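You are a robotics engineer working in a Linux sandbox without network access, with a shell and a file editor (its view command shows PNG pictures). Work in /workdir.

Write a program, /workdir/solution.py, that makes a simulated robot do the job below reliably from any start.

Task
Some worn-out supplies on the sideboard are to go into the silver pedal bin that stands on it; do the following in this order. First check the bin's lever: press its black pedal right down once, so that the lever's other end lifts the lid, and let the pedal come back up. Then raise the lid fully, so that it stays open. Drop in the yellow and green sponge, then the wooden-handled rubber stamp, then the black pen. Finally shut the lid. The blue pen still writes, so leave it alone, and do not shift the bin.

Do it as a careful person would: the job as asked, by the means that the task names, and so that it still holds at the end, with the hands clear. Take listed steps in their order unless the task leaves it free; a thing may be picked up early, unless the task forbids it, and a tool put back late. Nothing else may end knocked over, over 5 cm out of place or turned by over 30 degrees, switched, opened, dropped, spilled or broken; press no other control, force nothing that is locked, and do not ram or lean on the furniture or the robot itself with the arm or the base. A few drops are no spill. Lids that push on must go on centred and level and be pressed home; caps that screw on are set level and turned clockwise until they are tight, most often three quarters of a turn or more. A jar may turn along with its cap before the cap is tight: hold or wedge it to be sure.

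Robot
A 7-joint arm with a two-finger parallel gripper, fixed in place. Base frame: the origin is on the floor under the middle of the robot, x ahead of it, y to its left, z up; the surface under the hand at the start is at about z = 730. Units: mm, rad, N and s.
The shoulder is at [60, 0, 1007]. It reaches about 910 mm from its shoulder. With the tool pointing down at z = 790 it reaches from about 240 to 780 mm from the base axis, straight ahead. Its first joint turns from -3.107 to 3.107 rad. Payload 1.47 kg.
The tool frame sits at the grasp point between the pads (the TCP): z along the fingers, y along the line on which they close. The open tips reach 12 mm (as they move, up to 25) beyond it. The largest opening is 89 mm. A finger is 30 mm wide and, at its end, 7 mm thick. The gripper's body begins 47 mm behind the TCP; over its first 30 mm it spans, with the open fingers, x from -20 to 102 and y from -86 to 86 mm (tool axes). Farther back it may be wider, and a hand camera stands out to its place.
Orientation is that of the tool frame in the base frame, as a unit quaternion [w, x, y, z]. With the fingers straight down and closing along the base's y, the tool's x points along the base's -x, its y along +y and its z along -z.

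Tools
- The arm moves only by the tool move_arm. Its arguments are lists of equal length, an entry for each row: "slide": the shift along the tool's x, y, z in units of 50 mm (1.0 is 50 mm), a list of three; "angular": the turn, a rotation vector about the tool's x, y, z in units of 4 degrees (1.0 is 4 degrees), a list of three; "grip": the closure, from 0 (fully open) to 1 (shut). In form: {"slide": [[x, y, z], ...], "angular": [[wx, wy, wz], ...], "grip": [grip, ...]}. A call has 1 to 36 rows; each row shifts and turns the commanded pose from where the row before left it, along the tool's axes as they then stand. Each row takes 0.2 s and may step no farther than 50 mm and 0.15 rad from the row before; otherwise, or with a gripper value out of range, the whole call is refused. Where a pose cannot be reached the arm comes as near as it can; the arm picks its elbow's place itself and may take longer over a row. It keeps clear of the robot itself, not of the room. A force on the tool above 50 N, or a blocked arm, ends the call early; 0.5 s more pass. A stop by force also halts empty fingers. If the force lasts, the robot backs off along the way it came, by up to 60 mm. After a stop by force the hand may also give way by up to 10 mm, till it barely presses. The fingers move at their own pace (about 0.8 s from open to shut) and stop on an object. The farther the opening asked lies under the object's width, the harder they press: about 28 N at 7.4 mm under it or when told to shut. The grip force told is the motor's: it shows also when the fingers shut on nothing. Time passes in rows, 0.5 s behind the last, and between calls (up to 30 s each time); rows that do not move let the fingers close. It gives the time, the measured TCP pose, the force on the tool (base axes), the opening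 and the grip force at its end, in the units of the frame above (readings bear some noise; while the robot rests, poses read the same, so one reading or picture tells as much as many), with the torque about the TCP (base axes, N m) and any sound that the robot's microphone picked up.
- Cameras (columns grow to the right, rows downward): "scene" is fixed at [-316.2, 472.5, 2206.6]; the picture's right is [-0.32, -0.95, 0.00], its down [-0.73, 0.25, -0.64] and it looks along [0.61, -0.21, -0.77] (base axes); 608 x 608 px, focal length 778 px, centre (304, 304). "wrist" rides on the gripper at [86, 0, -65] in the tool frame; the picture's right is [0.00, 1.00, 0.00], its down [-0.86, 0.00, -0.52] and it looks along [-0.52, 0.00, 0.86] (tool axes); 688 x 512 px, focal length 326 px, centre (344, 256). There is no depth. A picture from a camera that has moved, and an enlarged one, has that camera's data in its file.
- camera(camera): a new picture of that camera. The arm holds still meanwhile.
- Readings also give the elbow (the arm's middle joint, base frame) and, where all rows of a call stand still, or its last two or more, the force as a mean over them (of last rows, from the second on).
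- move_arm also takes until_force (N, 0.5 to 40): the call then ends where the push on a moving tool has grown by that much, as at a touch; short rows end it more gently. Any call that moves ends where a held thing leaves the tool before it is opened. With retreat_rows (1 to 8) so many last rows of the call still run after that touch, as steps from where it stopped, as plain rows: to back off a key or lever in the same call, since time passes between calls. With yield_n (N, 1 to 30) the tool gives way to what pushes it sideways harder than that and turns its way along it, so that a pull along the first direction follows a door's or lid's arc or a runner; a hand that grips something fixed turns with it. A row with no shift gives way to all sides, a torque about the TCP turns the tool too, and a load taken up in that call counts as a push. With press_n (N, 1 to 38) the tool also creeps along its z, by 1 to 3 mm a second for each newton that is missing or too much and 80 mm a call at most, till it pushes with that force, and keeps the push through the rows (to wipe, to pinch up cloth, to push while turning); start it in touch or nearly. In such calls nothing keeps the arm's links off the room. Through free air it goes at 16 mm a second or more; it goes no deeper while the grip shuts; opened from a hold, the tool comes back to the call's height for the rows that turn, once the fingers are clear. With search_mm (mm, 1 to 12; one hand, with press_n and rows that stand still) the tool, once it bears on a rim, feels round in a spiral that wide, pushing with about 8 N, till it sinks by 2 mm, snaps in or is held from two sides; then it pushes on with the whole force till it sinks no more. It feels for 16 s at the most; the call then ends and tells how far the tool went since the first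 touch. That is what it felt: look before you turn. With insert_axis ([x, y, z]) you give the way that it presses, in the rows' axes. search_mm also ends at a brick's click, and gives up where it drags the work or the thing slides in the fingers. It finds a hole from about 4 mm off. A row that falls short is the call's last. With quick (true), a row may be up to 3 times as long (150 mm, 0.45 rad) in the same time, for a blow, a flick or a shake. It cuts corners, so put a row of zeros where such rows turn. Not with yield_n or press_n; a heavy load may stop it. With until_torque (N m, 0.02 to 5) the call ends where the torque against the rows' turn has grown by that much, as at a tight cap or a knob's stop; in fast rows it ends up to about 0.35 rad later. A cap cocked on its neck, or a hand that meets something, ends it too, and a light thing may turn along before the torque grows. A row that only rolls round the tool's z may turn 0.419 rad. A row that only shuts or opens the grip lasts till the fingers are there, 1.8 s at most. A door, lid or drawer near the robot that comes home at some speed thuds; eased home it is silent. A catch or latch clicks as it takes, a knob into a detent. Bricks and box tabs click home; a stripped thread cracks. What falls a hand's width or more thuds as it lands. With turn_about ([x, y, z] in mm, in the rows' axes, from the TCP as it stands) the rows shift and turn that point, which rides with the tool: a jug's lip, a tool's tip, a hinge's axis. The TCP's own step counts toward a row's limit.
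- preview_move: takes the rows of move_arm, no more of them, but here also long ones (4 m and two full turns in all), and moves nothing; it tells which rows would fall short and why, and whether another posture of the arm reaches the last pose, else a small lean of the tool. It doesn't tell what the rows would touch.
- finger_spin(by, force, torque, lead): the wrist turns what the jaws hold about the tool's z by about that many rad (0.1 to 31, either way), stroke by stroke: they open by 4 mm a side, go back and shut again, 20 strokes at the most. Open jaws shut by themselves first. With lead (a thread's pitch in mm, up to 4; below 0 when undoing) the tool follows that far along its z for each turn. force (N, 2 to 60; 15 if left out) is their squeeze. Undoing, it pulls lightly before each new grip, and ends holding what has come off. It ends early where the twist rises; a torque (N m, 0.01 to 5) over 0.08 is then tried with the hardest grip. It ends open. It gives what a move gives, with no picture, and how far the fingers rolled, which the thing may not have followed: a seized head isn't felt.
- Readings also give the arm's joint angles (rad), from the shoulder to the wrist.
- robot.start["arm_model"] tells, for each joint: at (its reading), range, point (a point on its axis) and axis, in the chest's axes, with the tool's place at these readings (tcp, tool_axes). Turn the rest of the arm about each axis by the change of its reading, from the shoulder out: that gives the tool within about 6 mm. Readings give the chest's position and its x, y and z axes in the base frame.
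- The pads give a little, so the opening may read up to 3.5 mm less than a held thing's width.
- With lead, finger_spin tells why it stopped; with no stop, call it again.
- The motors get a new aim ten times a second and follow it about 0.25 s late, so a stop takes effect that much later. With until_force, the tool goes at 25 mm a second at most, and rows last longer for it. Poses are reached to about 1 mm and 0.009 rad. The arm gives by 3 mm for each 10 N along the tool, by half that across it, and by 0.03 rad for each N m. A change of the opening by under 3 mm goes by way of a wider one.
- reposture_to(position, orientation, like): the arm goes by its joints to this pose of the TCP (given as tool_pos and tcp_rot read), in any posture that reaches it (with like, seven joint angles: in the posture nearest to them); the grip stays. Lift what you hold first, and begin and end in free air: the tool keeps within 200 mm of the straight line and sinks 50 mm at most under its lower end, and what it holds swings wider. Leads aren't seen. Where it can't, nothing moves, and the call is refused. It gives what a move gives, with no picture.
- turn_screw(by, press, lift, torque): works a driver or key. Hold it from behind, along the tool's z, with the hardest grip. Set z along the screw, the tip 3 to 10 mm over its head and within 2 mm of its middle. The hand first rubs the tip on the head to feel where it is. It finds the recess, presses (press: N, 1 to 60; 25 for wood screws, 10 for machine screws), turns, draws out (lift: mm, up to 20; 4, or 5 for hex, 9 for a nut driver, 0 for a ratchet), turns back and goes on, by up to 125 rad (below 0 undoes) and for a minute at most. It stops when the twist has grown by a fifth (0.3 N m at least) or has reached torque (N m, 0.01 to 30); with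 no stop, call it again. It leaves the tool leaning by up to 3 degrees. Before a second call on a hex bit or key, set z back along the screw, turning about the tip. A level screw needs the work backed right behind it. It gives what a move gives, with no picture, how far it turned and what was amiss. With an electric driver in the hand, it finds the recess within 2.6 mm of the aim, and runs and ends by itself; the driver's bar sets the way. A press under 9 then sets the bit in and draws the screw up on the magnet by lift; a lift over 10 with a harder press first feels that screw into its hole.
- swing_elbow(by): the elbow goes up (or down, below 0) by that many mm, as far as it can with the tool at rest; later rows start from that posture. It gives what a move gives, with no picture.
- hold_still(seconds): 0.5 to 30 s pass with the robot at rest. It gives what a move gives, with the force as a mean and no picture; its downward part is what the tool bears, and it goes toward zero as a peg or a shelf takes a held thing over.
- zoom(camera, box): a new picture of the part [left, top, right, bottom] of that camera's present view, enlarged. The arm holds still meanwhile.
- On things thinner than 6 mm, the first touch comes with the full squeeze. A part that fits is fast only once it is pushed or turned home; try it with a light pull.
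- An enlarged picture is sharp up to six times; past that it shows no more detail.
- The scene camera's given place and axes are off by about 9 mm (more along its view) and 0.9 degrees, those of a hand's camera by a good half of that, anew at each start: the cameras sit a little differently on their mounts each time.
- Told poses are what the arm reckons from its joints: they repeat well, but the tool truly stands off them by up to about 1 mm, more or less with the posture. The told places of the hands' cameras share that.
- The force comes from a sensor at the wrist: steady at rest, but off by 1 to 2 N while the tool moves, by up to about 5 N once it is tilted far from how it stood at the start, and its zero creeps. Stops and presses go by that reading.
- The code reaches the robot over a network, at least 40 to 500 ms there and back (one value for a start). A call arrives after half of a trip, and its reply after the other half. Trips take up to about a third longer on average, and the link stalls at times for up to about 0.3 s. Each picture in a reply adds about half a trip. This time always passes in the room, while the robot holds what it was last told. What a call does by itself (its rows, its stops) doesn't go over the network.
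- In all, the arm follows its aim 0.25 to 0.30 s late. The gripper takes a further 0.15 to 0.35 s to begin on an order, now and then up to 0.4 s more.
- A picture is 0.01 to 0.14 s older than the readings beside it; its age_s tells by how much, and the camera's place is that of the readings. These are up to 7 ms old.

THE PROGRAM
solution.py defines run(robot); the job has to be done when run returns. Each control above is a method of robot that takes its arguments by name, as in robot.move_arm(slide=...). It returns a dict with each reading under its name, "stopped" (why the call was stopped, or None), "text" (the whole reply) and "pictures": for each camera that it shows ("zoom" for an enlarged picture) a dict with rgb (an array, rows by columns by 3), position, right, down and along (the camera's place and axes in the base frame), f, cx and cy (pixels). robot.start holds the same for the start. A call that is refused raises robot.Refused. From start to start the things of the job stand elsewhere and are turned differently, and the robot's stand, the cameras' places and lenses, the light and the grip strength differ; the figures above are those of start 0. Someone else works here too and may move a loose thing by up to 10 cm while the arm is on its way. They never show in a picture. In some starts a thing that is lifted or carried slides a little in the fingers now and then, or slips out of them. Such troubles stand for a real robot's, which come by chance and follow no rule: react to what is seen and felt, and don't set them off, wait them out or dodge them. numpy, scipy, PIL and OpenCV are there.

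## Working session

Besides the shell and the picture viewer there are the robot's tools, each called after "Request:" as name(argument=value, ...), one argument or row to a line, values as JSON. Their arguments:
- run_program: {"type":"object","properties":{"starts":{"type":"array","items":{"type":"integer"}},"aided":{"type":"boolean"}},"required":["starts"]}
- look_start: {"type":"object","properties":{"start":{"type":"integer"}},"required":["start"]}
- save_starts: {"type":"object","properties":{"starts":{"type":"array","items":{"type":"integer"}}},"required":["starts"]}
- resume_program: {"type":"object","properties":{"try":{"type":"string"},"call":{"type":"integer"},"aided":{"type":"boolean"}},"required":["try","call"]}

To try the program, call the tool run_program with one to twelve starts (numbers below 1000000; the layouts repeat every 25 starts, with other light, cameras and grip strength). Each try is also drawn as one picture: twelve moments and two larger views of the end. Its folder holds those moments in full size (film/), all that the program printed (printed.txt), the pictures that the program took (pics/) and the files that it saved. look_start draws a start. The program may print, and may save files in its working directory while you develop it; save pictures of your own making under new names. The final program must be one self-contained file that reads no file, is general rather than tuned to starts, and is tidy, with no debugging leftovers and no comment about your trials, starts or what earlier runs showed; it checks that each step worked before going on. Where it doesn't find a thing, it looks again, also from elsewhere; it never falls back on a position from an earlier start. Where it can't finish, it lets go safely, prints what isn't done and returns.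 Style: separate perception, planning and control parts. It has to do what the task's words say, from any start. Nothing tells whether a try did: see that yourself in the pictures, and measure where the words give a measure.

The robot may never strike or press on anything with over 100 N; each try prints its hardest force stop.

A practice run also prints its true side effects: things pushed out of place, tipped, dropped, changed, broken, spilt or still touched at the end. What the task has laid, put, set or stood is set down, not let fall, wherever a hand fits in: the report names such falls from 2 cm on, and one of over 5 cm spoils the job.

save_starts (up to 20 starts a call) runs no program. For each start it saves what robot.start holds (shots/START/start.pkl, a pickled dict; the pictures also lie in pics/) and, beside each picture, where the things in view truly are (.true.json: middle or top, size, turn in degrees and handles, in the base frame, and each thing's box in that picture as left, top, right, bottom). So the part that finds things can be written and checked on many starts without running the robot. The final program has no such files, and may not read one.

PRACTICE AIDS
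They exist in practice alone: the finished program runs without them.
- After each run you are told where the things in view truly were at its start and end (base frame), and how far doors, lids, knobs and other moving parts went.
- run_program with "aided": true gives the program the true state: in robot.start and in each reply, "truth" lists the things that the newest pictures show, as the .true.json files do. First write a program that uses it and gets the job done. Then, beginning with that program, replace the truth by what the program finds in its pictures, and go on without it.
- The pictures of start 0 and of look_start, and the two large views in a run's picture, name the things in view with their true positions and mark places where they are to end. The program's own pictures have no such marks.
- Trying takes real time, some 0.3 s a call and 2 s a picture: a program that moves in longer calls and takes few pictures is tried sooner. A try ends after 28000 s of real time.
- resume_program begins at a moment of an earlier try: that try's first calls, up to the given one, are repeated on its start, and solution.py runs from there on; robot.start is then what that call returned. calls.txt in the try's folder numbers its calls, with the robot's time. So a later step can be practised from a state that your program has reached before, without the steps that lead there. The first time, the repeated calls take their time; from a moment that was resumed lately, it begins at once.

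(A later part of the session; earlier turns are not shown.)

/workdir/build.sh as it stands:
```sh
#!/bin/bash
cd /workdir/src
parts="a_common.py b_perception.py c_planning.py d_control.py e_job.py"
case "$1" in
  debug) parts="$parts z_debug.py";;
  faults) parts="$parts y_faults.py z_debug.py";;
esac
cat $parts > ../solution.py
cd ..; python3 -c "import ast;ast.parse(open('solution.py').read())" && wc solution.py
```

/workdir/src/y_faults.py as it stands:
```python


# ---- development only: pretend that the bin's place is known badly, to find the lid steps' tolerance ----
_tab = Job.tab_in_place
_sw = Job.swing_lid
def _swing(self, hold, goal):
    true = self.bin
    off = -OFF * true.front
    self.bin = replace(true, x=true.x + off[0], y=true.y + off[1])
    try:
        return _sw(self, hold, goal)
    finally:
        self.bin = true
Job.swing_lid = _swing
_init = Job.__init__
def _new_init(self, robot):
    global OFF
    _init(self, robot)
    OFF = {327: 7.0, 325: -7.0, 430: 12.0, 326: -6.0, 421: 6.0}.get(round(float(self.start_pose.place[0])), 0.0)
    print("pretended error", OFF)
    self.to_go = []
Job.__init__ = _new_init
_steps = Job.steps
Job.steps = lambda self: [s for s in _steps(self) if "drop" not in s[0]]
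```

Request:
run_program(
  starts=[212,213,214,215,216,217,218,219,220,221,248,229],
)

```text
start 212: the program ran to its end; ended at 289 s after 115 calls; force stops 0; side effects: none; picture: runs/020_start212/film.png
truly, at the start (base frame, mm): pedal middle [390.0, 300.0, 769.0], turned to -0.0 degrees (shut 0.0, open 6.0); pedal bin lid middle [539.0, 300.0, 1093.0], turned to -0.0 degrees (shut 0.0, open 94.0); sponge middle [410.0, 90.0, 746.0]; pedal bin middle [540.0, 300.0, 902.0], turned -90.0 degrees; rubber stamp middle [550.0, 90.0, 769.0], turned 90.0 degrees; pen middle [391.0, 475.0, 735.0], turned 90.0 degrees
truly, at the end (base frame, mm): pedal middle [390.0, 300.0, 769.0], turned to -0.0 degrees (shut 0.0, open 6.0); pedal bin lid middle [539.0, 300.0, 1093.0], turned to -0.0 degrees (shut 0.0, open 94.0); pedal bin middle [540.0, 300.0, 902.0], turned -90.0 degrees
truly, parts that move: pedal turns from 0 (shut) to 6 (open) degrees: -0 at the start, -0 to 6.4 on the way, -0 at the end; pedal bin lid turns from 0 (shut) to 94 (open) degrees: -0 at the start, -0 to 94 on the way, -0 at the end; right sideboard door turns from 0 (shut) to 108 (open) degrees: 0 at the start, 0 to 0 on the way, 0 at the end; left supply cupboard door turns from 0 (shut) to 108 (open) degrees: 0 at the start, 0 to 0 on the way, 0 at the end; parcel scale tare button slides from 0 (shut) to 2 (open) mm: -0 at the start, -0 to -0 on the way, -0 at the end

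start 213: the program ran to its end; ended at 303 s after 114 calls; force stops 0; side effects: none; picture: runs/020_start213/film.png
truly, at the start (base frame, mm): pedal middle [390.0, 300.0, 769.0], turned to -0.0 degrees (shut 0.0, open 6.0); pedal bin lid middle [539.0, 300.0, 1093.0], turned to -0.0 degrees (shut 0.0, open 94.0); sponge middle [410.0, 90.0, 746.0]; pedal bin middle [540.0, 300.0, 902.0], turned -90.0 degrees; rubber stamp middle [550.0, 90.0, 769.0], turned 90.0 degrees; pen middle [391.0, 475.0, 735.0], turned 90.0 degrees
truly, at the end (base frame, mm): pedal middle [390.0, 300.0, 769.0], turned to -0.0 degrees (shut 0.0, open 6.0); pedal bin lid middle [539.0, 300.0, 1093.0], turned to -0.0 degrees (shut 0.0, open 94.0); pedal bin middle [540.0, 300.0, 902.0], turned -90.0 degrees
truly, parts that move: pedal turns from 0 (shut) to 6 (open) degrees: -0 at the start, -0 to 6.4 on the way, -0 at the end; pedal bin lid turns from 0 (shut) to 94 (open) degrees: -0 at the start, -0 to 94 on the way, -0 at the end; right sideboard door turns from 0 (shut) to 108 (open) degrees: 0 at the start, 0 to 0 on the way, 0 at the end; left supply cupboard door turns from 0 (shut) to 108 (open) degrees: 0 at the start, 0 to 0 on the way, 0 at the end

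start 214: the program ran to its end; ended at 252 s after 102 calls; force stops 0; side effects: none; picture: runs/020_start214/film.png
truly, at the start (base frame, mm): pedal middle [390.0, 300.0, 769.0], turned to -0.0 degrees (shut 0.0, open 6.0); pedal bin lid middle [539.0, 300.0, 1093.0], turned to -0.0 degrees (shut 0.0, open 94.0); sponge middle [410.0, 90.0, 746.0]; pedal bin middle [540.0, 300.0, 902.0], turned -90.0 degrees; rubber stamp middle [550.0, 90.0, 769.0], turned 90.0 degrees; pen middle [391.0, 475.0, 735.0], turned 90.0 degrees
truly, at the end (base frame, mm): pedal middle [390.0, 300.0, 769.0], turned to -0.0 degrees (shut 0.0, open 6.0); pedal bin lid middle [539.0, 300.0, 1093.0], turned to -0.0 degrees (shut 0.0, open 94.0); pedal bin middle [540.0, 300.0, 902.0], turned -90.0 degrees
truly, parts that move: pedal turns from 0 (shut) to 6 (open) degrees: -0 at the start, -0 to 6.4 on the way, -0 at the end; pedal bin lid turns from 0 (shut) to 94 (open) degrees: -0 at the start, -0 to 94 on the way, -0 at the end; right sideboard door turns from 0 (shut) to 108 (open) degrees: 0 at the start, 0 to 0 on the way, 0 at the end; left supply cupboard door turns from 0 (shut) to 108 (open) degrees: 0 at the start, 0 to 0 on the way, 0 at the end; parcel scale tare button slides from 0 (shut) to 2 (open) mm: -0 at the start, -0 to -0 on the way, -0 at the end

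start 215: the program ran to its end; ended at 245 s after 102 calls; force stops 0; side effects: none; picture: runs/020_start215/film.png
truly, at the start (base frame, mm): pedal middle [629.0, 148.0, 769.0], turned to -0.0 degrees (shut 0.0, open 6.0); pedal bin lid middle [735.0, 43.0, 1093.0], turned to -0.0 degrees (shut 0.0, open 94.0); sponge middle [495.0, -14.0, 746.0]; pedal bin middle [735.0, 42.0, 902.0], turned -135.0 degrees; rubber stamp middle [594.0, -113.0, 769.0], turned 45.0 degrees; pen middle [754.0, 271.0, 735.0], turned 45.0 degrees
truly, at the end (base frame, mm): pedal middle [630.0, 149.0, 769.0], turned to -0.0 degrees (shut 0.0, open 6.0); pedal bin lid middle [735.0, 43.0, 1093.0], turned to -0.0 degrees (shut 0.0, open 94.0); pedal bin middle [736.0, 42.0, 902.0], turned -135.0 degrees
truly, parts that move: pedal turns from 0 (shut) to 6 (open) degrees: -0 at the start, -0 to 6.2 on the way, -0 at the end; pedal bin lid turns from 0 (shut) to 94 (open) degrees: -0 at the start, -0 to 94 on the way, -0 at the end; right sideboard door turns from 0 (shut) to 108 (open) degrees: 0 at the start, 0 to 0 on the way, 0 at the end; left supply cupboard door turns from 0 (shut) to 108 (open) degrees: 0 at the start, 0 to 0 on the way, 0 at the end; parcel scale tare button slides from 0 (shut) to 2 (open) mm: -0 at the start, -0 to -0 on the way, -0 at the end

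start 216: the program ran to its end; ended at 275 s after 102 calls; force stops 0; side effects: none; picture: runs/020_start216/film.png
truly, at the start (base frame, mm): pedal middle [629.0, 148.0, 769.0], turned to -0.0 degrees (shut 0.0, open 6.0); pedal bin lid middle [735.0, 43.0, 1093.0], turned to -0.0 degrees (shut 0.0, open 94.0); sponge middle [495.0, -14.0, 746.0]; pedal bin middle [735.0, 42.0, 902.0], turned -135.0 degrees; rubber stamp middle [594.0, -113.0, 769.0], turned 45.0 degrees; pen middle [754.0, 271.0, 735.0], turned 45.0 degrees
truly, at the end (base frame, mm): pedal middle [629.0, 149.0, 769.0], turned to -0.0 degrees (shut 0.0, open 6.0); pedal bin lid middle [735.0, 43.0, 1093.0], turned to -0.0 degrees (shut 0.0, open 94.0); pedal bin middle [736.0, 42.0, 902.0], turned -135.0 degrees
truly, parts that move: pedal turns from 0 (shut) to 6 (open) degrees: -0 at the start, -0 to 6.3 on the way, -0 at the end; pedal bin lid turns from 0 (shut) to 94 (open) degrees: -0 at the start, -0 to 94 on the way, -0 at the end; right sideboard door turns from 0 (shut) to 108 (open) degrees: 0 at the start, 0 to 0 on the way, 0 at the end; left supply cupboard door turns from 0 (shut) to 108 (open) degrees: 0 at the start, 0 to 0 on the way, 0 at the end

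start 217: the program ran to its end; ended at 254 s after 101 calls; force stops 0; side effects: none; picture: runs/020_start217/film.png
truly, at the start (base frame, mm): pedal middle [559.0, -64.0, 769.0], turned to -0.0 degrees (shut 0.0, open 6.0); pedal bin lid middle [664.0, -169.0, 1093.0], turned to -0.0 degrees (shut 0.0, open 94.0); sponge middle [424.0, -226.0, 746.0]; pedal bin middle [665.0, -170.0, 902.0], turned -135.0 degrees; rubber stamp middle [523.0, -325.0, 769.0], turned 45.0 degrees; pen middle [683.0, 59.0, 735.0], turned 45.0 degrees
truly, at the end (base frame, mm): pedal middle [559.0, -64.0, 769.0], turned to -0.0 degrees (shut 0.0, open 6.0); pedal bin lid middle [664.0, -169.0, 1093.0], turned to -0.0 degrees (shut 0.0, open 94.0); pedal bin middle [665.0, -170.0, 902.0], turned -135.0 degrees
truly, parts that move: pedal turns from 0 (shut) to 6 (open) degrees: -0 at the start, -0 to 6.4 on the way, -0 at the end; pedal bin lid turns from 0 (shut) to 94 (open) degrees: -0 at the start, -0 to 94 on the way, -0 at the end; right sideboard door turns from 0 (shut) to 108 (open) degrees: 0 at the start, 0 to 0 on the way, 0 at the end; left supply cupboard door turns from 0 (shut) to 108 (open) degrees: 0 at the start, 0 to 0 on the way, 0 at the end; parcel scale tare button slides from 0 (shut) to 2 (open) mm: -0 at the start, -0 to -0 on the way, -0 at the end

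start 218: the program ran to its end; ended at 261 s after 102 calls; force stops 0; side effects: none; picture: runs/020_start218/film.png
truly, at the start (base frame, mm): pedal middle [390.0, 300.0, 769.0], turned to -0.0 degrees (shut 0.0, open 6.0); pedal bin lid middle [539.0, 300.0, 1093.0], turned to -0.0 degrees (shut 0.0, open 94.0); sponge middle [410.0, 90.0, 746.0]; pedal bin middle [540.0, 300.0, 902.0], turned -90.0 degrees; rubber stamp middle [550.0, 90.0, 769.0], turned 90.0 degrees; pen middle [391.0, 475.0, 735.0], turned 90.0 degrees
truly, at the end (base frame, mm): pedal middle [390.0, 300.0, 769.0], turned to -0.0 degrees (shut 0.0, open 6.0); pedal bin lid middle [539.0, 300.0, 1093.0], turned to -0.0 degrees (shut 0.0, open 94.0); pedal bin middle [540.0, 300.0, 902.0], turned -90.0 degrees
truly, parts that move: pedal turns from 0 (shut) to 6 (open) degrees: -0 at the start, -0 to 6.4 on the way, -0 at the end; pedal bin lid turns from 0 (shut) to 94 (open) degrees: -0 at the start, -0 to 94 on the way, -0 at the end; right sideboard door turns from 0 (shut) to 108 (open) degrees: 0 at the start, 0 to 0 on the way, 0 at the end; left supply cupboard door turns from 0 (shut) to 108 (open) degrees: 0 at the start, 0 to 0 on the way, 0 at the end

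start 219: the program ran to its end; ended at 270 s after 106 calls; force stops 0; side effects: none; picture: runs/020_start219/film.png
truly, at the start (base frame, mm): pedal middle [440.0, 250.0, 769.0], turned to -0.0 degrees (shut 0.0, open 6.0); pedal bin lid middle [589.0, 250.0, 1093.0], turned to -0.0 degrees (shut 0.0, open 94.0); sponge middle [460.0, 40.0, 746.0]; pedal bin middle [590.0, 250.0, 902.0], turned -90.0 degrees; rubber stamp middle [600.0, 40.0, 769.0], turned 90.0 degrees; pen middle [441.0, 425.0, 735.0], turned 90.0 degrees
truly, at the end (base frame, mm): pedal middle [440.0, 250.0, 769.0], turned to -0.0 degrees (shut 0.0, open 6.0); pedal bin lid middle [589.0, 250.0, 1093.0], turned to -0.0 degrees (shut 0.0, open 94.0); pedal bin middle [590.0, 250.0, 902.0], turned -90.0 degrees
truly, parts that move: pedal turns from 0 (shut) to 6 (open) degrees: -0 at the start, -0 to 6.4 on the way, -0 at the end; pedal bin lid turns from 0 (shut) to 94 (open) degrees: -0 at the start, -0 to 94 on the way, -0 at the end; right sideboard door turns from 0 (shut) to 108 (open) degrees: 0 at the start, 0 to 0 on the way, 0 at the end; left supply cupboard door turns from 0 (shut) to 108 (open) degrees: 0 at the start, 0 to 0 on the way, 0 at the end

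start 220: the program ran to its end; ended at 326 s after 112 calls; force stops 0; side effects: none; picture: runs/020_start220/film.png
truly, at the start (base frame, mm): pedal middle [390.0, 300.0, 769.0], turned to -0.0 degrees (shut 0.0, open 6.0); pedal bin lid middle [539.0, 300.0, 1093.0], turned to -0.0 degrees (shut 0.0, open 94.0); sponge middle [410.0, 90.0, 746.0]; pedal bin middle [540.0, 300.0, 902.0], turned -90.0 degrees; rubber stamp middle [550.0, 90.0, 769.0], turned 90.0 degrees; pen middle [391.0, 475.0, 735.0], turned 90.0 degrees
truly, at the end (base frame, mm): pedal middle [390.0, 300.0, 769.0], turned to -0.0 degrees (shut 0.0, open 6.0); pedal bin lid middle [539.0, 300.0, 1093.0], turned to -0.0 degrees (shut 0.0, open 94.0); pedal bin middle [540.0, 300.0, 902.0], turned -90.0 degrees
truly, parts that move: pedal turns from 0 (shut) to 6 (open) degrees: -0 at the start, -0 to 6.4 on the way, -0 at the end; pedal bin lid turns from 0 (shut) to 94 (open) degrees: -0 at the start, -0 to 94 on the way, -0 at the end; right sideboard door turns from 0 (shut) to 108 (open) degrees: 0 at the start, 0 to 0 on the way, 0 at the end; left supply cupboard door turns from 0 (shut) to 108 (open) degrees: 0 at the start, 0 to 0 on the way, 0 at the end; parcel scale tare button slides from 0 (shut) to 2 (open) mm: -0 at the start, -0 to -0 on the way, -0 at the end

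start 221: the program ran to its end; ended at 257 s after 106 calls; force stops 0; side effects: none; picture: runs/020_start221/film.png
truly, at the start (base frame, mm): pedal middle [390.0, 300.0, 769.0], turned to -0.0 degrees (shut 0.0, open 6.0); pedal bin lid middle [539.0, 300.0, 1093.0], turned to -0.0 degrees (shut 0.0, open 94.0); sponge middle [410.0, 90.0, 746.0]; pedal bin middle [540.0, 300.0, 902.0], turned -90.0 degrees; rubber stamp middle [550.0, 90.0, 769.0], turned 90.0 degrees; pen middle [391.0, 475.0, 735.0], turned 90.0 degrees
truly, at the end (base frame, mm): pedal middle [390.0, 300.0, 769.0], turned to -0.0 degrees (shut 0.0, open 6.0); pedal bin lid middle [539.0, 300.0, 1093.0], turned to -0.0 degrees (shut 0.0, open 94.0); pedal bin middle [540.0, 300.0, 902.0], turned -90.0 degrees
truly, parts that move: pedal turns from 0 (shut) to 6 (open) degrees: -0 at the start, -0 to 6.4 on the way, -0 at the end; pedal bin lid turns from 0 (shut) to 94 (open) degrees: -0 at the start, -0 to 94 on the way, -0 at the end; right sideboard door turns from 0 (shut) to 108 (open) degrees: 0 at the start, 0 to 0 on the way, 0 at the end; left supply cupboard door turns from 0 (shut) to 108 (open) degrees: 0 at the start, 0 to 0 on the way, 0 at the end

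start 248: the program ran to its end; ended at 248 s after 102 calls; force stops 0; side effects: none; picture: runs/020_start248/film.png
truly, at the start (base frame, mm): pedal middle [490.0, 250.0, 769.0], turned to -0.0 degrees (shut 0.0, open 6.0); pedal bin lid middle [639.0, 250.0, 1093.0], turned to -0.0 degrees (shut 0.0, open 94.0); sponge middle [510.0, 40.0, 746.0]; pedal bin middle [640.0, 250.0, 902.0], turned -90.0 degrees; rubber stamp middle [650.0, 40.0, 769.0], turned 90.0 degrees; pen middle [491.0, 425.0, 735.0], turned 90.0 degrees
truly, at the end (base frame, mm): pedal middle [490.0, 250.0, 769.0], turned to -0.0 degrees (shut 0.0, open 6.0); pedal bin lid middle [639.0, 250.0, 1093.0], turned to -0.0 degrees (shut 0.0, open 94.0); pedal bin middle [640.0, 250.0, 902.0], turned -90.0 degrees
truly, parts that move: pedal turns from 0 (shut) to 6 (open) degrees: -0 at the start, -0 to 6.4 on the way, -0 at the end; pedal bin lid turns from 0 (shut) to 94 (open) degrees: -0 at the start, -0 to 94 on the way, -0 at the end; right sideboard door turns from 0 (shut) to 108 (open) degrees: 0 at the start, 0 to 0 on the way, 0 at the end; left supply cupboard door turns from 0 (shut) to 108 (open) degrees: 0 at the start, 0 to 0 on the way, 0 at the end; parcel scale tare button slides from 0 (shut) to 2 (open) mm: -0 at the start, -0 to -0 on the way, -0 at the end

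start 229: the program ran to its end; ended at 264 s after 102 calls; force stops 0; side effects: none; picture: runs/020_start229/film.png
truly, at the start (base frame, mm): pedal middle [629.0, 148.0, 769.0], turned to -0.0 degrees (shut 0.0, open 6.0); pedal bin lid middle [735.0, 43.0, 1093.0], turned to -0.0 degrees (shut 0.0, open 94.0); sponge middle [495.0, -14.0, 746.0]; pedal bin middle [735.0, 42.0, 902.0], turned -135.0 degrees; rubber stamp middle [594.0, -113.0, 769.0], turned 45.0 degrees; pen middle [754.0, 271.0, 735.0], turned 45.0 degrees
truly, at the end (base frame, mm): pedal middle [630.0, 149.0, 769.0], turned to -0.0 degrees (shut 0.0, open 6.0); pedal bin lid middle [735.0, 43.0, 1093.0], turned to -0.0 degrees (shut 0.0, open 94.0); pedal bin middle [736.0, 42.0, 902.0], turned -135.0 degrees
truly, parts that move: pedal turns from 0 (shut) to 6 (open) degrees: -0 at the start, -0 to 6.3 on the way, -0 at the end; pedal bin lid turns from 0 (shut) to 94 (open) degrees: -0 at the start, -0 to 94 on the way, -0 at the end; right sideboard door turns from 0 (shut) to 108 (open) degrees: 0 at the start, 0 to 0 on the way, 0 at the end; left supply cupboard door turns from 0 (shut) to 108 (open) degrees: 0 at the start, 0 to 0 on the way, 0 at the end; parcel scale tare button slides from 0 (shut) to 2 (open) mm: -0 at the start, -0 to -0 on the way, -0 at the end
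```

```bash
cd /workdir && python3 rep.py runs/020_* | grep -v step=0.15 | cut -c1-220 | head -120
```

```text
## runs/020_start212 
    1 Arm.move [0.0s] n=1 step=1.0 {'until_force': 6.0, 'loaded': True} -> stopped in row 20:  t=35.3 at [382.6 300.3 774.5] w=0.0 F=[-0.6, -0.1, 2.8] ['heard: click']
    5 Eyes.still_there [0.0s] False
    Job.pick_up [1.1s] ==== ('black pen',) -> False
    Job.search [0.2s] ==== ('black pen',) -> True
    lid ['94.5', '94.0', 'None', '0.0'] widths ['0.0', '22.8', '0.0', '31.2', '0.0', '10.0', '0.0']
## runs/020_start213 
    1 Eyes.confirm_bin [0.2s] None mount [-4.315e+00 -1.174e+00  7
    1 Arm.reposture [0.0s] t=30.5 at [ 326.6    4.3 1229.6] w=88.8 F=[0.0, -0.1, 0.3] 
    2 Arm.move [0.0s] n=1 step=1.5 {'until_force': 4.0} -> stopped in row 10:  t=52.7 at [379.9 301.3 802.7] w=0.0 F=[0.5, -0.8, 0.7] 
    2 Arm.move [0.0s] n=1 step=1.0 {'until_force': 6.0, 'loaded': True} -> stopped in row 20:  t=61.8 at [380.4 301.5 774.3] w=0.0 F=[0.0, -1.6, 2.8] ['heard: click']
    6 Arm.move [0.0s] n=2 step=1.5 {'until_force': 4.0} -> stopped in row 14:  t=227.5 at [390.2 470.2 757.5] w=46.0 F=[0.2, -0.7, 0.7] 
    lid ['94.0', '94.0', 'None', '0.0'] widths ['0.0', '0.0', '22.4', '0.0', '31.2', '0.0', '10.0', '0.0']
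## runs/020_start214 
    1 Arm.move [0.0s] n=1 step=1.0 {'until_force': 6.0, 'loaded': True} -> stopped in row 20:  t=33.8 at [380.9 299.3 775. ] w=0.0 F=[-0.7, -0.3, 2.3] ['heard: click']
    lid ['93.5', '93.5', 'None', '0.0'] widths ['0.0', '24.1', '0.0', '31.3', '0.0', '9.9', '0.0']
## runs/020_start215 
    1 Arm.move [0.0s] n=1 step=1.0 {'until_force': 6.0, 'loaded': True} -> stopped in row 22:  t=31.4 at [626.5 153.5 775.4] w=0.0 F=[-1.0, -0.7, 3.2] ['heard: click']
    lid ['93.5', '93.5', 'None', '0.0'] widths ['0.0', '22.4', '0.0', '30.1', '0.0', '9.9', '0.0']
## runs/020_start216 
    1 Arm.move [0.0s] n=1 step=1.0 {'until_force': 6.0, 'loaded': True} -> stopped in row 22:  t=35.4 at [624.4 156.2 775. ] w=0.0 F=[0.1, 0.3, 2.4] ['heard: click']
    lid ['93.5', '93.5', 'None', '0.0'] widths ['0.0', '23.5', '0.0', '30.0', '0.0', '10.1', '0.0']
## runs/020_start217 
    1 Arm.move [0.0s] n=1 step=1.0 {'until_force': 6.0, 'loaded': True} -> stopped in row 21:  t=33.9 at [550.5 -58.2 774.1] w=0.0 F=[-1.1, -0.3, 3.5] ['heard: click']
    lid ['94.0', '93.5', 'None', '0.0'] widths ['0.0', '24.8', '0.0', '30.0', '0.0', '10.4', '0.0']
## runs/020_start218 
    1 Arm.move [0.0s] n=1 step=1.0 {'until_force': 6.0, 'loaded': True} -> stopped in row 19:  t=33.4 at [386.  302.4 775.1] w=0.0 F=[-1.5, 0.5, 2.2] ['heard: click']
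    6 Arm.move [0.0s] n=3 step=1.5 {'until_force': 8.0} -> None t=249.9 at [ 398.7  300.5 1090.4] w=46.4 F=[-1.1, 2.0, -0.4] ['heard: thud']
    lid ['94.0', '93.5', 'None', '0.0'] widths ['0.0', '25.6', '0.0', '31.3', '0.0', '10.1', '0.0']
## runs/020_start219 
    1 Arm.move [0.0s] n=1 step=1.0 {'until_force': 6.0, 'loaded': True} -> stopped in row 20:  t=34.2 at [434.2 252.4 775.1] w=0.0 F=[-1.0, 0.1, 2.7] ['heard: click']
    Job.pick_up [1.3s] ==== ('rubber stamp',) -> False
    Job.search [0.4s] ==== ('rubber stamp',) -> True
    lid ['94.0', '94.0', 'None', '0.0'] widths ['0.0', '23.6', '0.0', '31.3', '0.0', '10.4', '0.0']
## runs/020_start220 
    1 Arm.move [0.0s] n=1 step=1.0 {'until_force': 6.0, 'loaded': True} -> stopped in row 20:  t=39.4 at [381.6 298.3 774.1] w=0.0 F=[-0.3, -0.5, 2.5] ['heard: click']
    Job.pick_up [1.4s] ==== ('black pen',) -> False
    Job.search [0.3s] ==== ('black pen',) -> True
    lid ['94.0', '94.0', 'None', '0.0'] widths ['0.0', '24.5', '0.0', '29.9', '0.0', '10.1', '0.0']
## runs/020_start221 
    1 Arm.move [0.0s] n=1 step=1.0 {'until_force': 6.0, 'loaded': True} -> stopped in row 20:  t=33.7 at [383.  300.3 775.3] w=0.0 F=[-1.4, -0.1, 1.8] ['heard: click']
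    Job.pick_up [1.1s] ==== ('rubber stamp',) -> False
    Job.search [0.4s] ==== ('rubber stamp',) -> True
    6 Arm.move [0.0s] n=3 step=1.5 {'until_force': 8.0} -> None t=245.7 at [ 397.7  298.9 1092.4] w=46.9 F=[-1.7, 1.0, -0.6] ['heard: thud']
    lid ['93.5', '93.5', 'None', '0.0'] widths ['0.0', '23.1', '0.0', '30.1', '0.0', '10.1', '0.0']
## runs/020_start229 
    1 Arm.move [0.0s] n=1 step=1.0 {'until_force': 6.0, 'loaded': True} -> stopped in row 22:  t=32.8 at [624.3 155.5 774.8] w=0.0 F=[0.7, 0.4, 2.5] ['heard: click']
    6 Arm.move [0.0s] n=3 step=1.5 {'until_force': 8.0} -> None t=253.7 at [ 634.5  144.4 1090.2] w=46.1 F=[-0.3, 1.1, 0.3] ['heard: thud']
    lid ['94.0', '94.0', 'None', '0.0'] widths ['0.0', '24.7', '0.0', '30.0', '0.0', '10.1', '0.0']
## runs/020_start248 
    1 Arm.move [0.0s] n=1 step=1.0 {'until_force': 6.0, 'loaded': True} -> stopped in row 20:  t=33.5 at [482.9 250.3 775.1] w=0.0 F=[-0.4, -0.7, 2.2] ['heard: click']
    lid ['94.0', '93.5', 'None', '0.0'] widths ['0.0', '25.3', '0.0', '31.3', '0.0', '12.0', '0.0']
```

```bash
cd /workdir && ./build.sh && wc -l solution.py && grep -n -i -E "debug|log\.txt|open\(|truth|fault" solution.py; python3 -c "import ast;ast.parse(open('solution.py').read())" && cat solution.py | head -330
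```

```text
 1615  9105 78139 solution.py
1615 solution.py
642:        return max(found, key=lambda item: item.match - item.distance_to(last_seen or bin_) / 800, default=None)
700:    strokes: list = field(default_factory=list)
789:    items: list = field(default_factory=list)
790:    clear_spots: list = field(default_factory=list)
"""Pedal bin job: try the pedal, raise the lid, drop in sponge, stamp and black pen, shut the lid.

The parts, in this order: shapes and frames, perception, planning, control, the job.
Units are mm, rad, N and s. Places are in the robot's base frame unless said otherwise.
"""
import itertools
from dataclasses import dataclass, field, replace
from functools import partial

import cv2
import numpy as np
from scipy import ndimage, optimize
from scipy.spatial.transform import Rotation

# ======================================================================================
# Shapes and frames
# ======================================================================================

UP = np.array([0.0, 0.0, 1.0])
TABLE_Z = 730.0

# The bin, in its own frame: origin under its middle, x towards the pedal, z up.
BIN_RADIUS, BIN_HEIGHT = 123.0, 346.0
FOOT_BAND_TOP, RIM_BAND_BOTTOM = 27.5, 338.0      # the black bands round its foot and its rim
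PEDAL_NEAR, PEDAL_FAR, PEDAL_HALF_WIDTH = 123.0, 175.0, 47.0
PEDAL_BOTTOM, PEDAL_TOP = 36.0, 43.0
PEDAL_TRAVEL = 27.0
HINGE = np.array([-125.0, 0.0, 346.5])
ROOM_BEHIND_BIN = 196.0       # a bin stands with its back to the wall: nothing goes farther back

# The lid, in its own frame: origin on the hinge, x towards the tab, z out of its top.
LID_OPEN = np.radians(94.0)
LID_UNDERSIDE, LID_EDGE_TOP, LID_DOME_TOP = -2.0, 12.0, 34.0
TAB_NEAR, TAB_FAR, TAB_HALF_WIDTH = 248.0, 272.5, 35.5
TAB_BOTTOM, TAB_TOP = 1.0, 6.0

# The hand, in the tool frame.
FULL_OPENING = 88.7
FINGER_HALF_WIDTH, FINGER_THICKNESS = 15.0, 7.0
CAMERA_PLACE = np.array([86.0, 0.0, -65.0])
CAMERA_AXES = Rotation.from_euler("zy", [90.0, -31.1], degrees=True).as_matrix()    # right, down, along


class JobFailed(Exception):
    """A step could not be done or confirmed."""


def unit(vector):
    vector = np.asarray(vector, float)
    return vector / np.linalg.norm(vector, axis=-1, keepdims=True)


def heading(angle):
    return np.array([np.cos(angle), np.sin(angle), 0.0])


def turn(rotation_vector):
    return Rotation.from_rotvec(rotation_vector).as_matrix()


def turn_between(first, second):
    """Rotation vector, in the axes of `first`, that turns it into `second`."""
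    return Rotation.from_matrix(first.T @ second).as_rotvec()


def tool_axes(pointing, closing):
    """Tool orientation whose fingers point along `pointing` and close as near to `closing` as can be."""
    z = unit(pointing)
    y = unit(closing - z * (closing @ z))
    return np.column_stack([np.cross(y, z), y, z])


def tip_reach(opening):
    """How far the fingertips stand beyond the TCP: they ride on 55 mm parallel links."""
    return np.sqrt(55.0 ** 2 - (opening / 2 - 8.9) ** 2) - 30.0


LONGEST_REACH = tip_reach(17.8)


@dataclass(frozen=True)
class Pose:
    place: np.ndarray
    axes: np.ndarray

    def to_base(self, points):
        return np.asarray(points, float) @ self.axes.T + self.place

    def to_local(self, points):
        return (np.asarray(points, float) - self.place) @ self.axes

    def shifted(self, shift):
        return Pose(self.place + shift, self.axes)

    def backed_off(self, distance):
        return self.shifted(-distance * self.axes[:, 2])


@dataclass(frozen=True)
class Bin:
    x: float
    y: float
    yaw: float
    lid: float = 0.0

    @property
    def frame(self):
        return Pose(np.array([self.x, self.y, TABLE_Z]), turn(UP * self.yaw))

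    @property
    def front(self):
        return heading(self.yaw)

    @property
    def mouth(self):
        return np.array([self.x, self.y, TABLE_Z + BIN_HEIGHT])

    def lid_frame(self, angle=None):
        angle = self.lid if angle is None else angle
        return Pose(self.frame.to_base(HINGE), self.frame.axes @ turn([0.0, -angle, 0.0]))


@dataclass(frozen=True)
class Rest:
    """One way in which a thing can lie, in a frame on the table under the spot where it is gripped."""
    parts: tuple          # the corner points of each convex part
    grip_height: float    # of the spot over the table
    grip_depth: float     # how far the fingertips go past the spot, if the table lets them
    grip_width: float     # along the frame's y, on which the fingers close
    any_way_round: bool = False

    @property
    def thin(self):
        return self.grip_width < 20


@dataclass(frozen=True)
class Item:
    name: str
    rest: Rest
    x: float
    y: float
    yaw: float
    match: float = 1.0

    @property
    def frame(self):
        return Pose(np.array([self.x, self.y, TABLE_Z]), turn(UP * self.yaw))

    @property
    def points(self):
        return self.frame.to_base(np.vstack(self.rest.parts))

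    def distance_to(self, other):
        return np.hypot(other.x - self.x, other.y - self.y)

    def as_corrected_by(self, other):
        """This item at the place of a later sighting of it; None if that is more than a small correction."""
        turned = (other.yaw - self.yaw + np.pi / 2) % np.pi - np.pi / 2
        if other.rest is not self.rest or self.distance_to(other) > 20 or abs(turned) > 0.2:
            return None
        return replace(other, yaw=self.yaw + turned)


def box_corners(low, high):
    return np.array(list(itertools.product(*zip(low, high))), float)


def ring(radius, height, count=12):
    angles = np.linspace(0, 2 * np.pi, count, endpoint=False)
    return np.column_stack([radius * np.cos(angles), radius * np.sin(angles), np.full(count, height)])


def sponge_rests():
    def rest(length, width, height):
        block = box_corners([-length / 2, -width / 2, 0], [length / 2, width / 2, height])
        return Rest((block,), height - 16.0, 11.0, width)
    return rest(90, 60, 32), rest(90, 32, 60), rest(60, 32, 90)


def stamp_rests():
    knob_height, knob_radius = 62.0, 15.0
    foot = box_corners([-30, -15, 1], [30, 15, 16])
    neck = np.vstack([ring(7, 16), ring(6, 36)])
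    knob = np.vstack([ring(6, 36)] + [ring(knob_radius * np.cos(a), knob_height + knob_radius * np.sin(a))
                                      for a in np.radians([-25, 0, 25, 50, 75])])

    def lying(tipping):
        parts = [(part - [0, 0, knob_height]) @ tipping.T for part in (foot, neck, knob)]
        lift = -np.vstack(parts)[:, 2].min()
        return Rest(tuple(part + [0, 0, lift] for part in parts), lift, 14.0, 2 * knob_radius)

    standing = Rest((foot, neck, knob), knob_height, 22.0, 2 * knob_radius, any_way_round=True)
    on_long_side = lying(turn([0, np.pi / 2, 0]) @ turn([0, 0, np.pi / 2]))
    on_short_side = lying(turn([0, np.radians(107), 0]))
    return standing, on_long_side, on_short_side


def pen_rests():
    barrel = np.vstack([ring(radius, along, 8) for radius, along in ((1, -66), (5, -56), (5, 56), (1, 66))])
    return (Rest((barrel[:, [2, 0, 1]] + [0, 0, 5],), 5.0, 5.0, 10.0),)


SPONGE, STAMP, PEN = "sponge", "rubber stamp", "black pen"
RESTS = {SPONGE: sponge_rests(), STAMP: stamp_rests(), PEN: pen_rests()}


# ======================================================================================
# Perception
# ======================================================================================

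MOUNT_DOUBT = np.array([4.0, 4.0, 5.0, 0.007, 0.007, 0.007, 0.01])    # shift, turn and focal length
LEAST_CONTRAST = 0.2
LEAST_BIN_MATCH = 0.5
LEAST_ITEM_MATCH = {SPONGE: 0.75, STAMP: 0.62, PEN: 0.58}
SEARCH_RADIUS = 550.0         # round the bin, for the items


@dataclass(frozen=True)
class View:
    """A picture with its camera. Those of the hand's camera also tell where the tool and the fingers were."""
    rgb: np.ndarray
    grey: np.ndarray
    camera: Pose
    focal: float
    centre: np.ndarray
    tool: Pose = None
    opening: float = None

    @classmethod
    def of(cls, picture, opening=None):
        camera = Pose(np.array(picture["position"], float),
                      np.column_stack([picture[axis] for axis in ("right", "down", "along")]))
        rgb = cv2.GaussianBlur(np.asarray(picture["rgb"], np.float32), (0, 0), 0.9)
        view = cls(rgb, rgb.mean(2), camera, picture["f"], np.array([picture["cx"], picture["cy"]]) - 0.5)
        if opening is None:
            return view
        axes = camera.axes @ CAMERA_AXES.T
        return replace(view, tool=Pose(camera.place - axes @ CAMERA_PLACE, axes), opening=min(opening, FULL_OPENING))

    def remounted(self, error):
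        """The view with the hand camera's mounting error taken into account."""
        if self.tool is None:
            return self
        camera = Pose(self.camera.place + self.tool.axes @ error[:3], self.camera.axes @ turn(error[3:6]))
        return replace(self, camera=camera, focal=self.focal * (1 + error[6]))

    def project(self, points):
        local = self.camera.to_local(points)
        return local[..., :2] / np.maximum(local[..., 2:], 1e-3) * self.focal + self.centre

    def on_level(self, pixels, z):
        """The points at height `z` that the pixels show."""
        rays = np.insert((pixels - self.centre) / self.focal, 2, 1.0, -1) @ self.camera.axes.T
        return self.camera.place + rays * (z - self.camera.place[2]) / np.minimum(rays[..., 2:], -1e-3)

    def outline(self, solid):
        """The corners of a convex solid's outline in the picture, cut off where it reaches behind the camera."""
        depth = self.camera.to_local(solid)[:, 2:] - 8.0
        ahead = depth[:, 0] > 0
        if not ahead.any():
            return np.full((3, 2), -1e4)
        share = depth[ahead, None] / (depth[ahead, None] - depth[None, ~ahead])
        cuts = solid[ahead, None] + share * (solid[None, ~ahead] - solid[ahead, None])
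        return cv2.convexHull(self.project(np.vstack([solid[ahead], cuts.reshape(-1, 3)])).astype(np.float32))[:, 0]

    def cover(self, solids, window=None):
        """Mask of the pixels that convex solids cover, in the whole picture or in a window of slices."""
        rows, columns = window or np.s_[0:self.grey.shape[0], 0:self.grey.shape[1]]
        mask = np.zeros((rows.stop - rows.start, columns.stop - columns.start), np.uint8)
        for solid in solids:
            corners = (self.outline(solid) - [columns.start, rows.start]) * 8
            cv2.fillConvexPoly(mask, corners.round().astype(np.int32), 1, cv2.LINE_8, 3)
        return mask > 0

    def hand(self):
        """Convex solids round the fingers and their links."""
        if self.tool is None:
            return []
        half, tip = self.opening / 2, tip_reach(self.opening)
        boxes = [([-17, half - 2, tip - 40], [17, half + 10, tip + 2]),
                 ([-17, half - 2, tip - 50], [19, half + 18, tip - 16]),
                 ([-20, half - 12, -60], [22, half + 34, tip - 36])]
        return [self.tool.to_base(box_corners(*box) * [1, side, 1]) for box in boxes for side in (1, -1)]


def pick(image, pixels, outside=np.nan):
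    """The image's values at the pixels."""
    columns, rows = np.moveaxis(np.clip(pixels, -1, 1e4).round().astype(int), -1, 0)
    inside = (columns >= 0) & (rows >= 0) & (columns < image.shape[1]) & (rows < image.shape[0])
    return np.where(inside, image[rows * inside, columns * inside], outside)


def contrast(dark, light):
    """How much darker the first values are than the second, up to a cap; 0 where either is missing."""
    return np.nan_to_num(np.clip((light - dark) / (light + 10), -0.2, 0.45))


# ---- Edges between dark and light, for the bin and the fingers ----

@dataclass(frozen=True)
class Edges:
    """Points on a model's edges, each with the direction in the picture that leads from dark to light."""
    points: np.ndarray
    normals: np.ndarray

    def only(self, keep):
        return Edges(self.points[keep], self.normals[keep])

    def contrast_at(self, view, pixels):
        return contrast(pick(view.grey, pixels - 3 * self.normals), pick(view.grey, pixels + 3 * self.normals))

    def find(self, view, pixels, reach):
        """How far along its normal each edge lies from its pixel; nan where there is none within `reach`."""
        steps = np.arange(-reach - 3, reach + 3.1, 0.5)
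        spots = pixels[:, None] + self.normals[:, None] * steps[:, None]
        grey = ndimage.map_coordinates(view.grey, [spots[..., 1], spots[..., 0]], order=1, mode="nearest")
        slope, jump = grey[:, 8:-4] - grey[:, 4:-8], contrast(grey[:, :-12], grey[:, 12:])
        steps = steps[6:-6]
        best = np.argmax(slope * np.maximum(jump, 0) * np.exp(-0.5 * (steps / reach) ** 2), 1)
        found = (jump[np.arange(len(best)), best] > LEAST_CONTRAST) & (best > 0) & (best < len(steps) - 1)
        return np.where(found, steps[best], np.nan)


def line_edges(view, frame, points, along, dark_side):
    """Edges through points in a frame, with the directions in which they run and in which it is dark."""
    pixels, ahead, dark = (view.project(frame.to_base(points + step)) for step in (0, along, dark_side))
    normals = unit((ahead - pixels)[:, ::-1] * [1, -1] + 1e-9)
    return Edges(points, normals * np.where(np.sum(normals * (dark - pixels), 1) > 0, -1, 1)[:, None])
```

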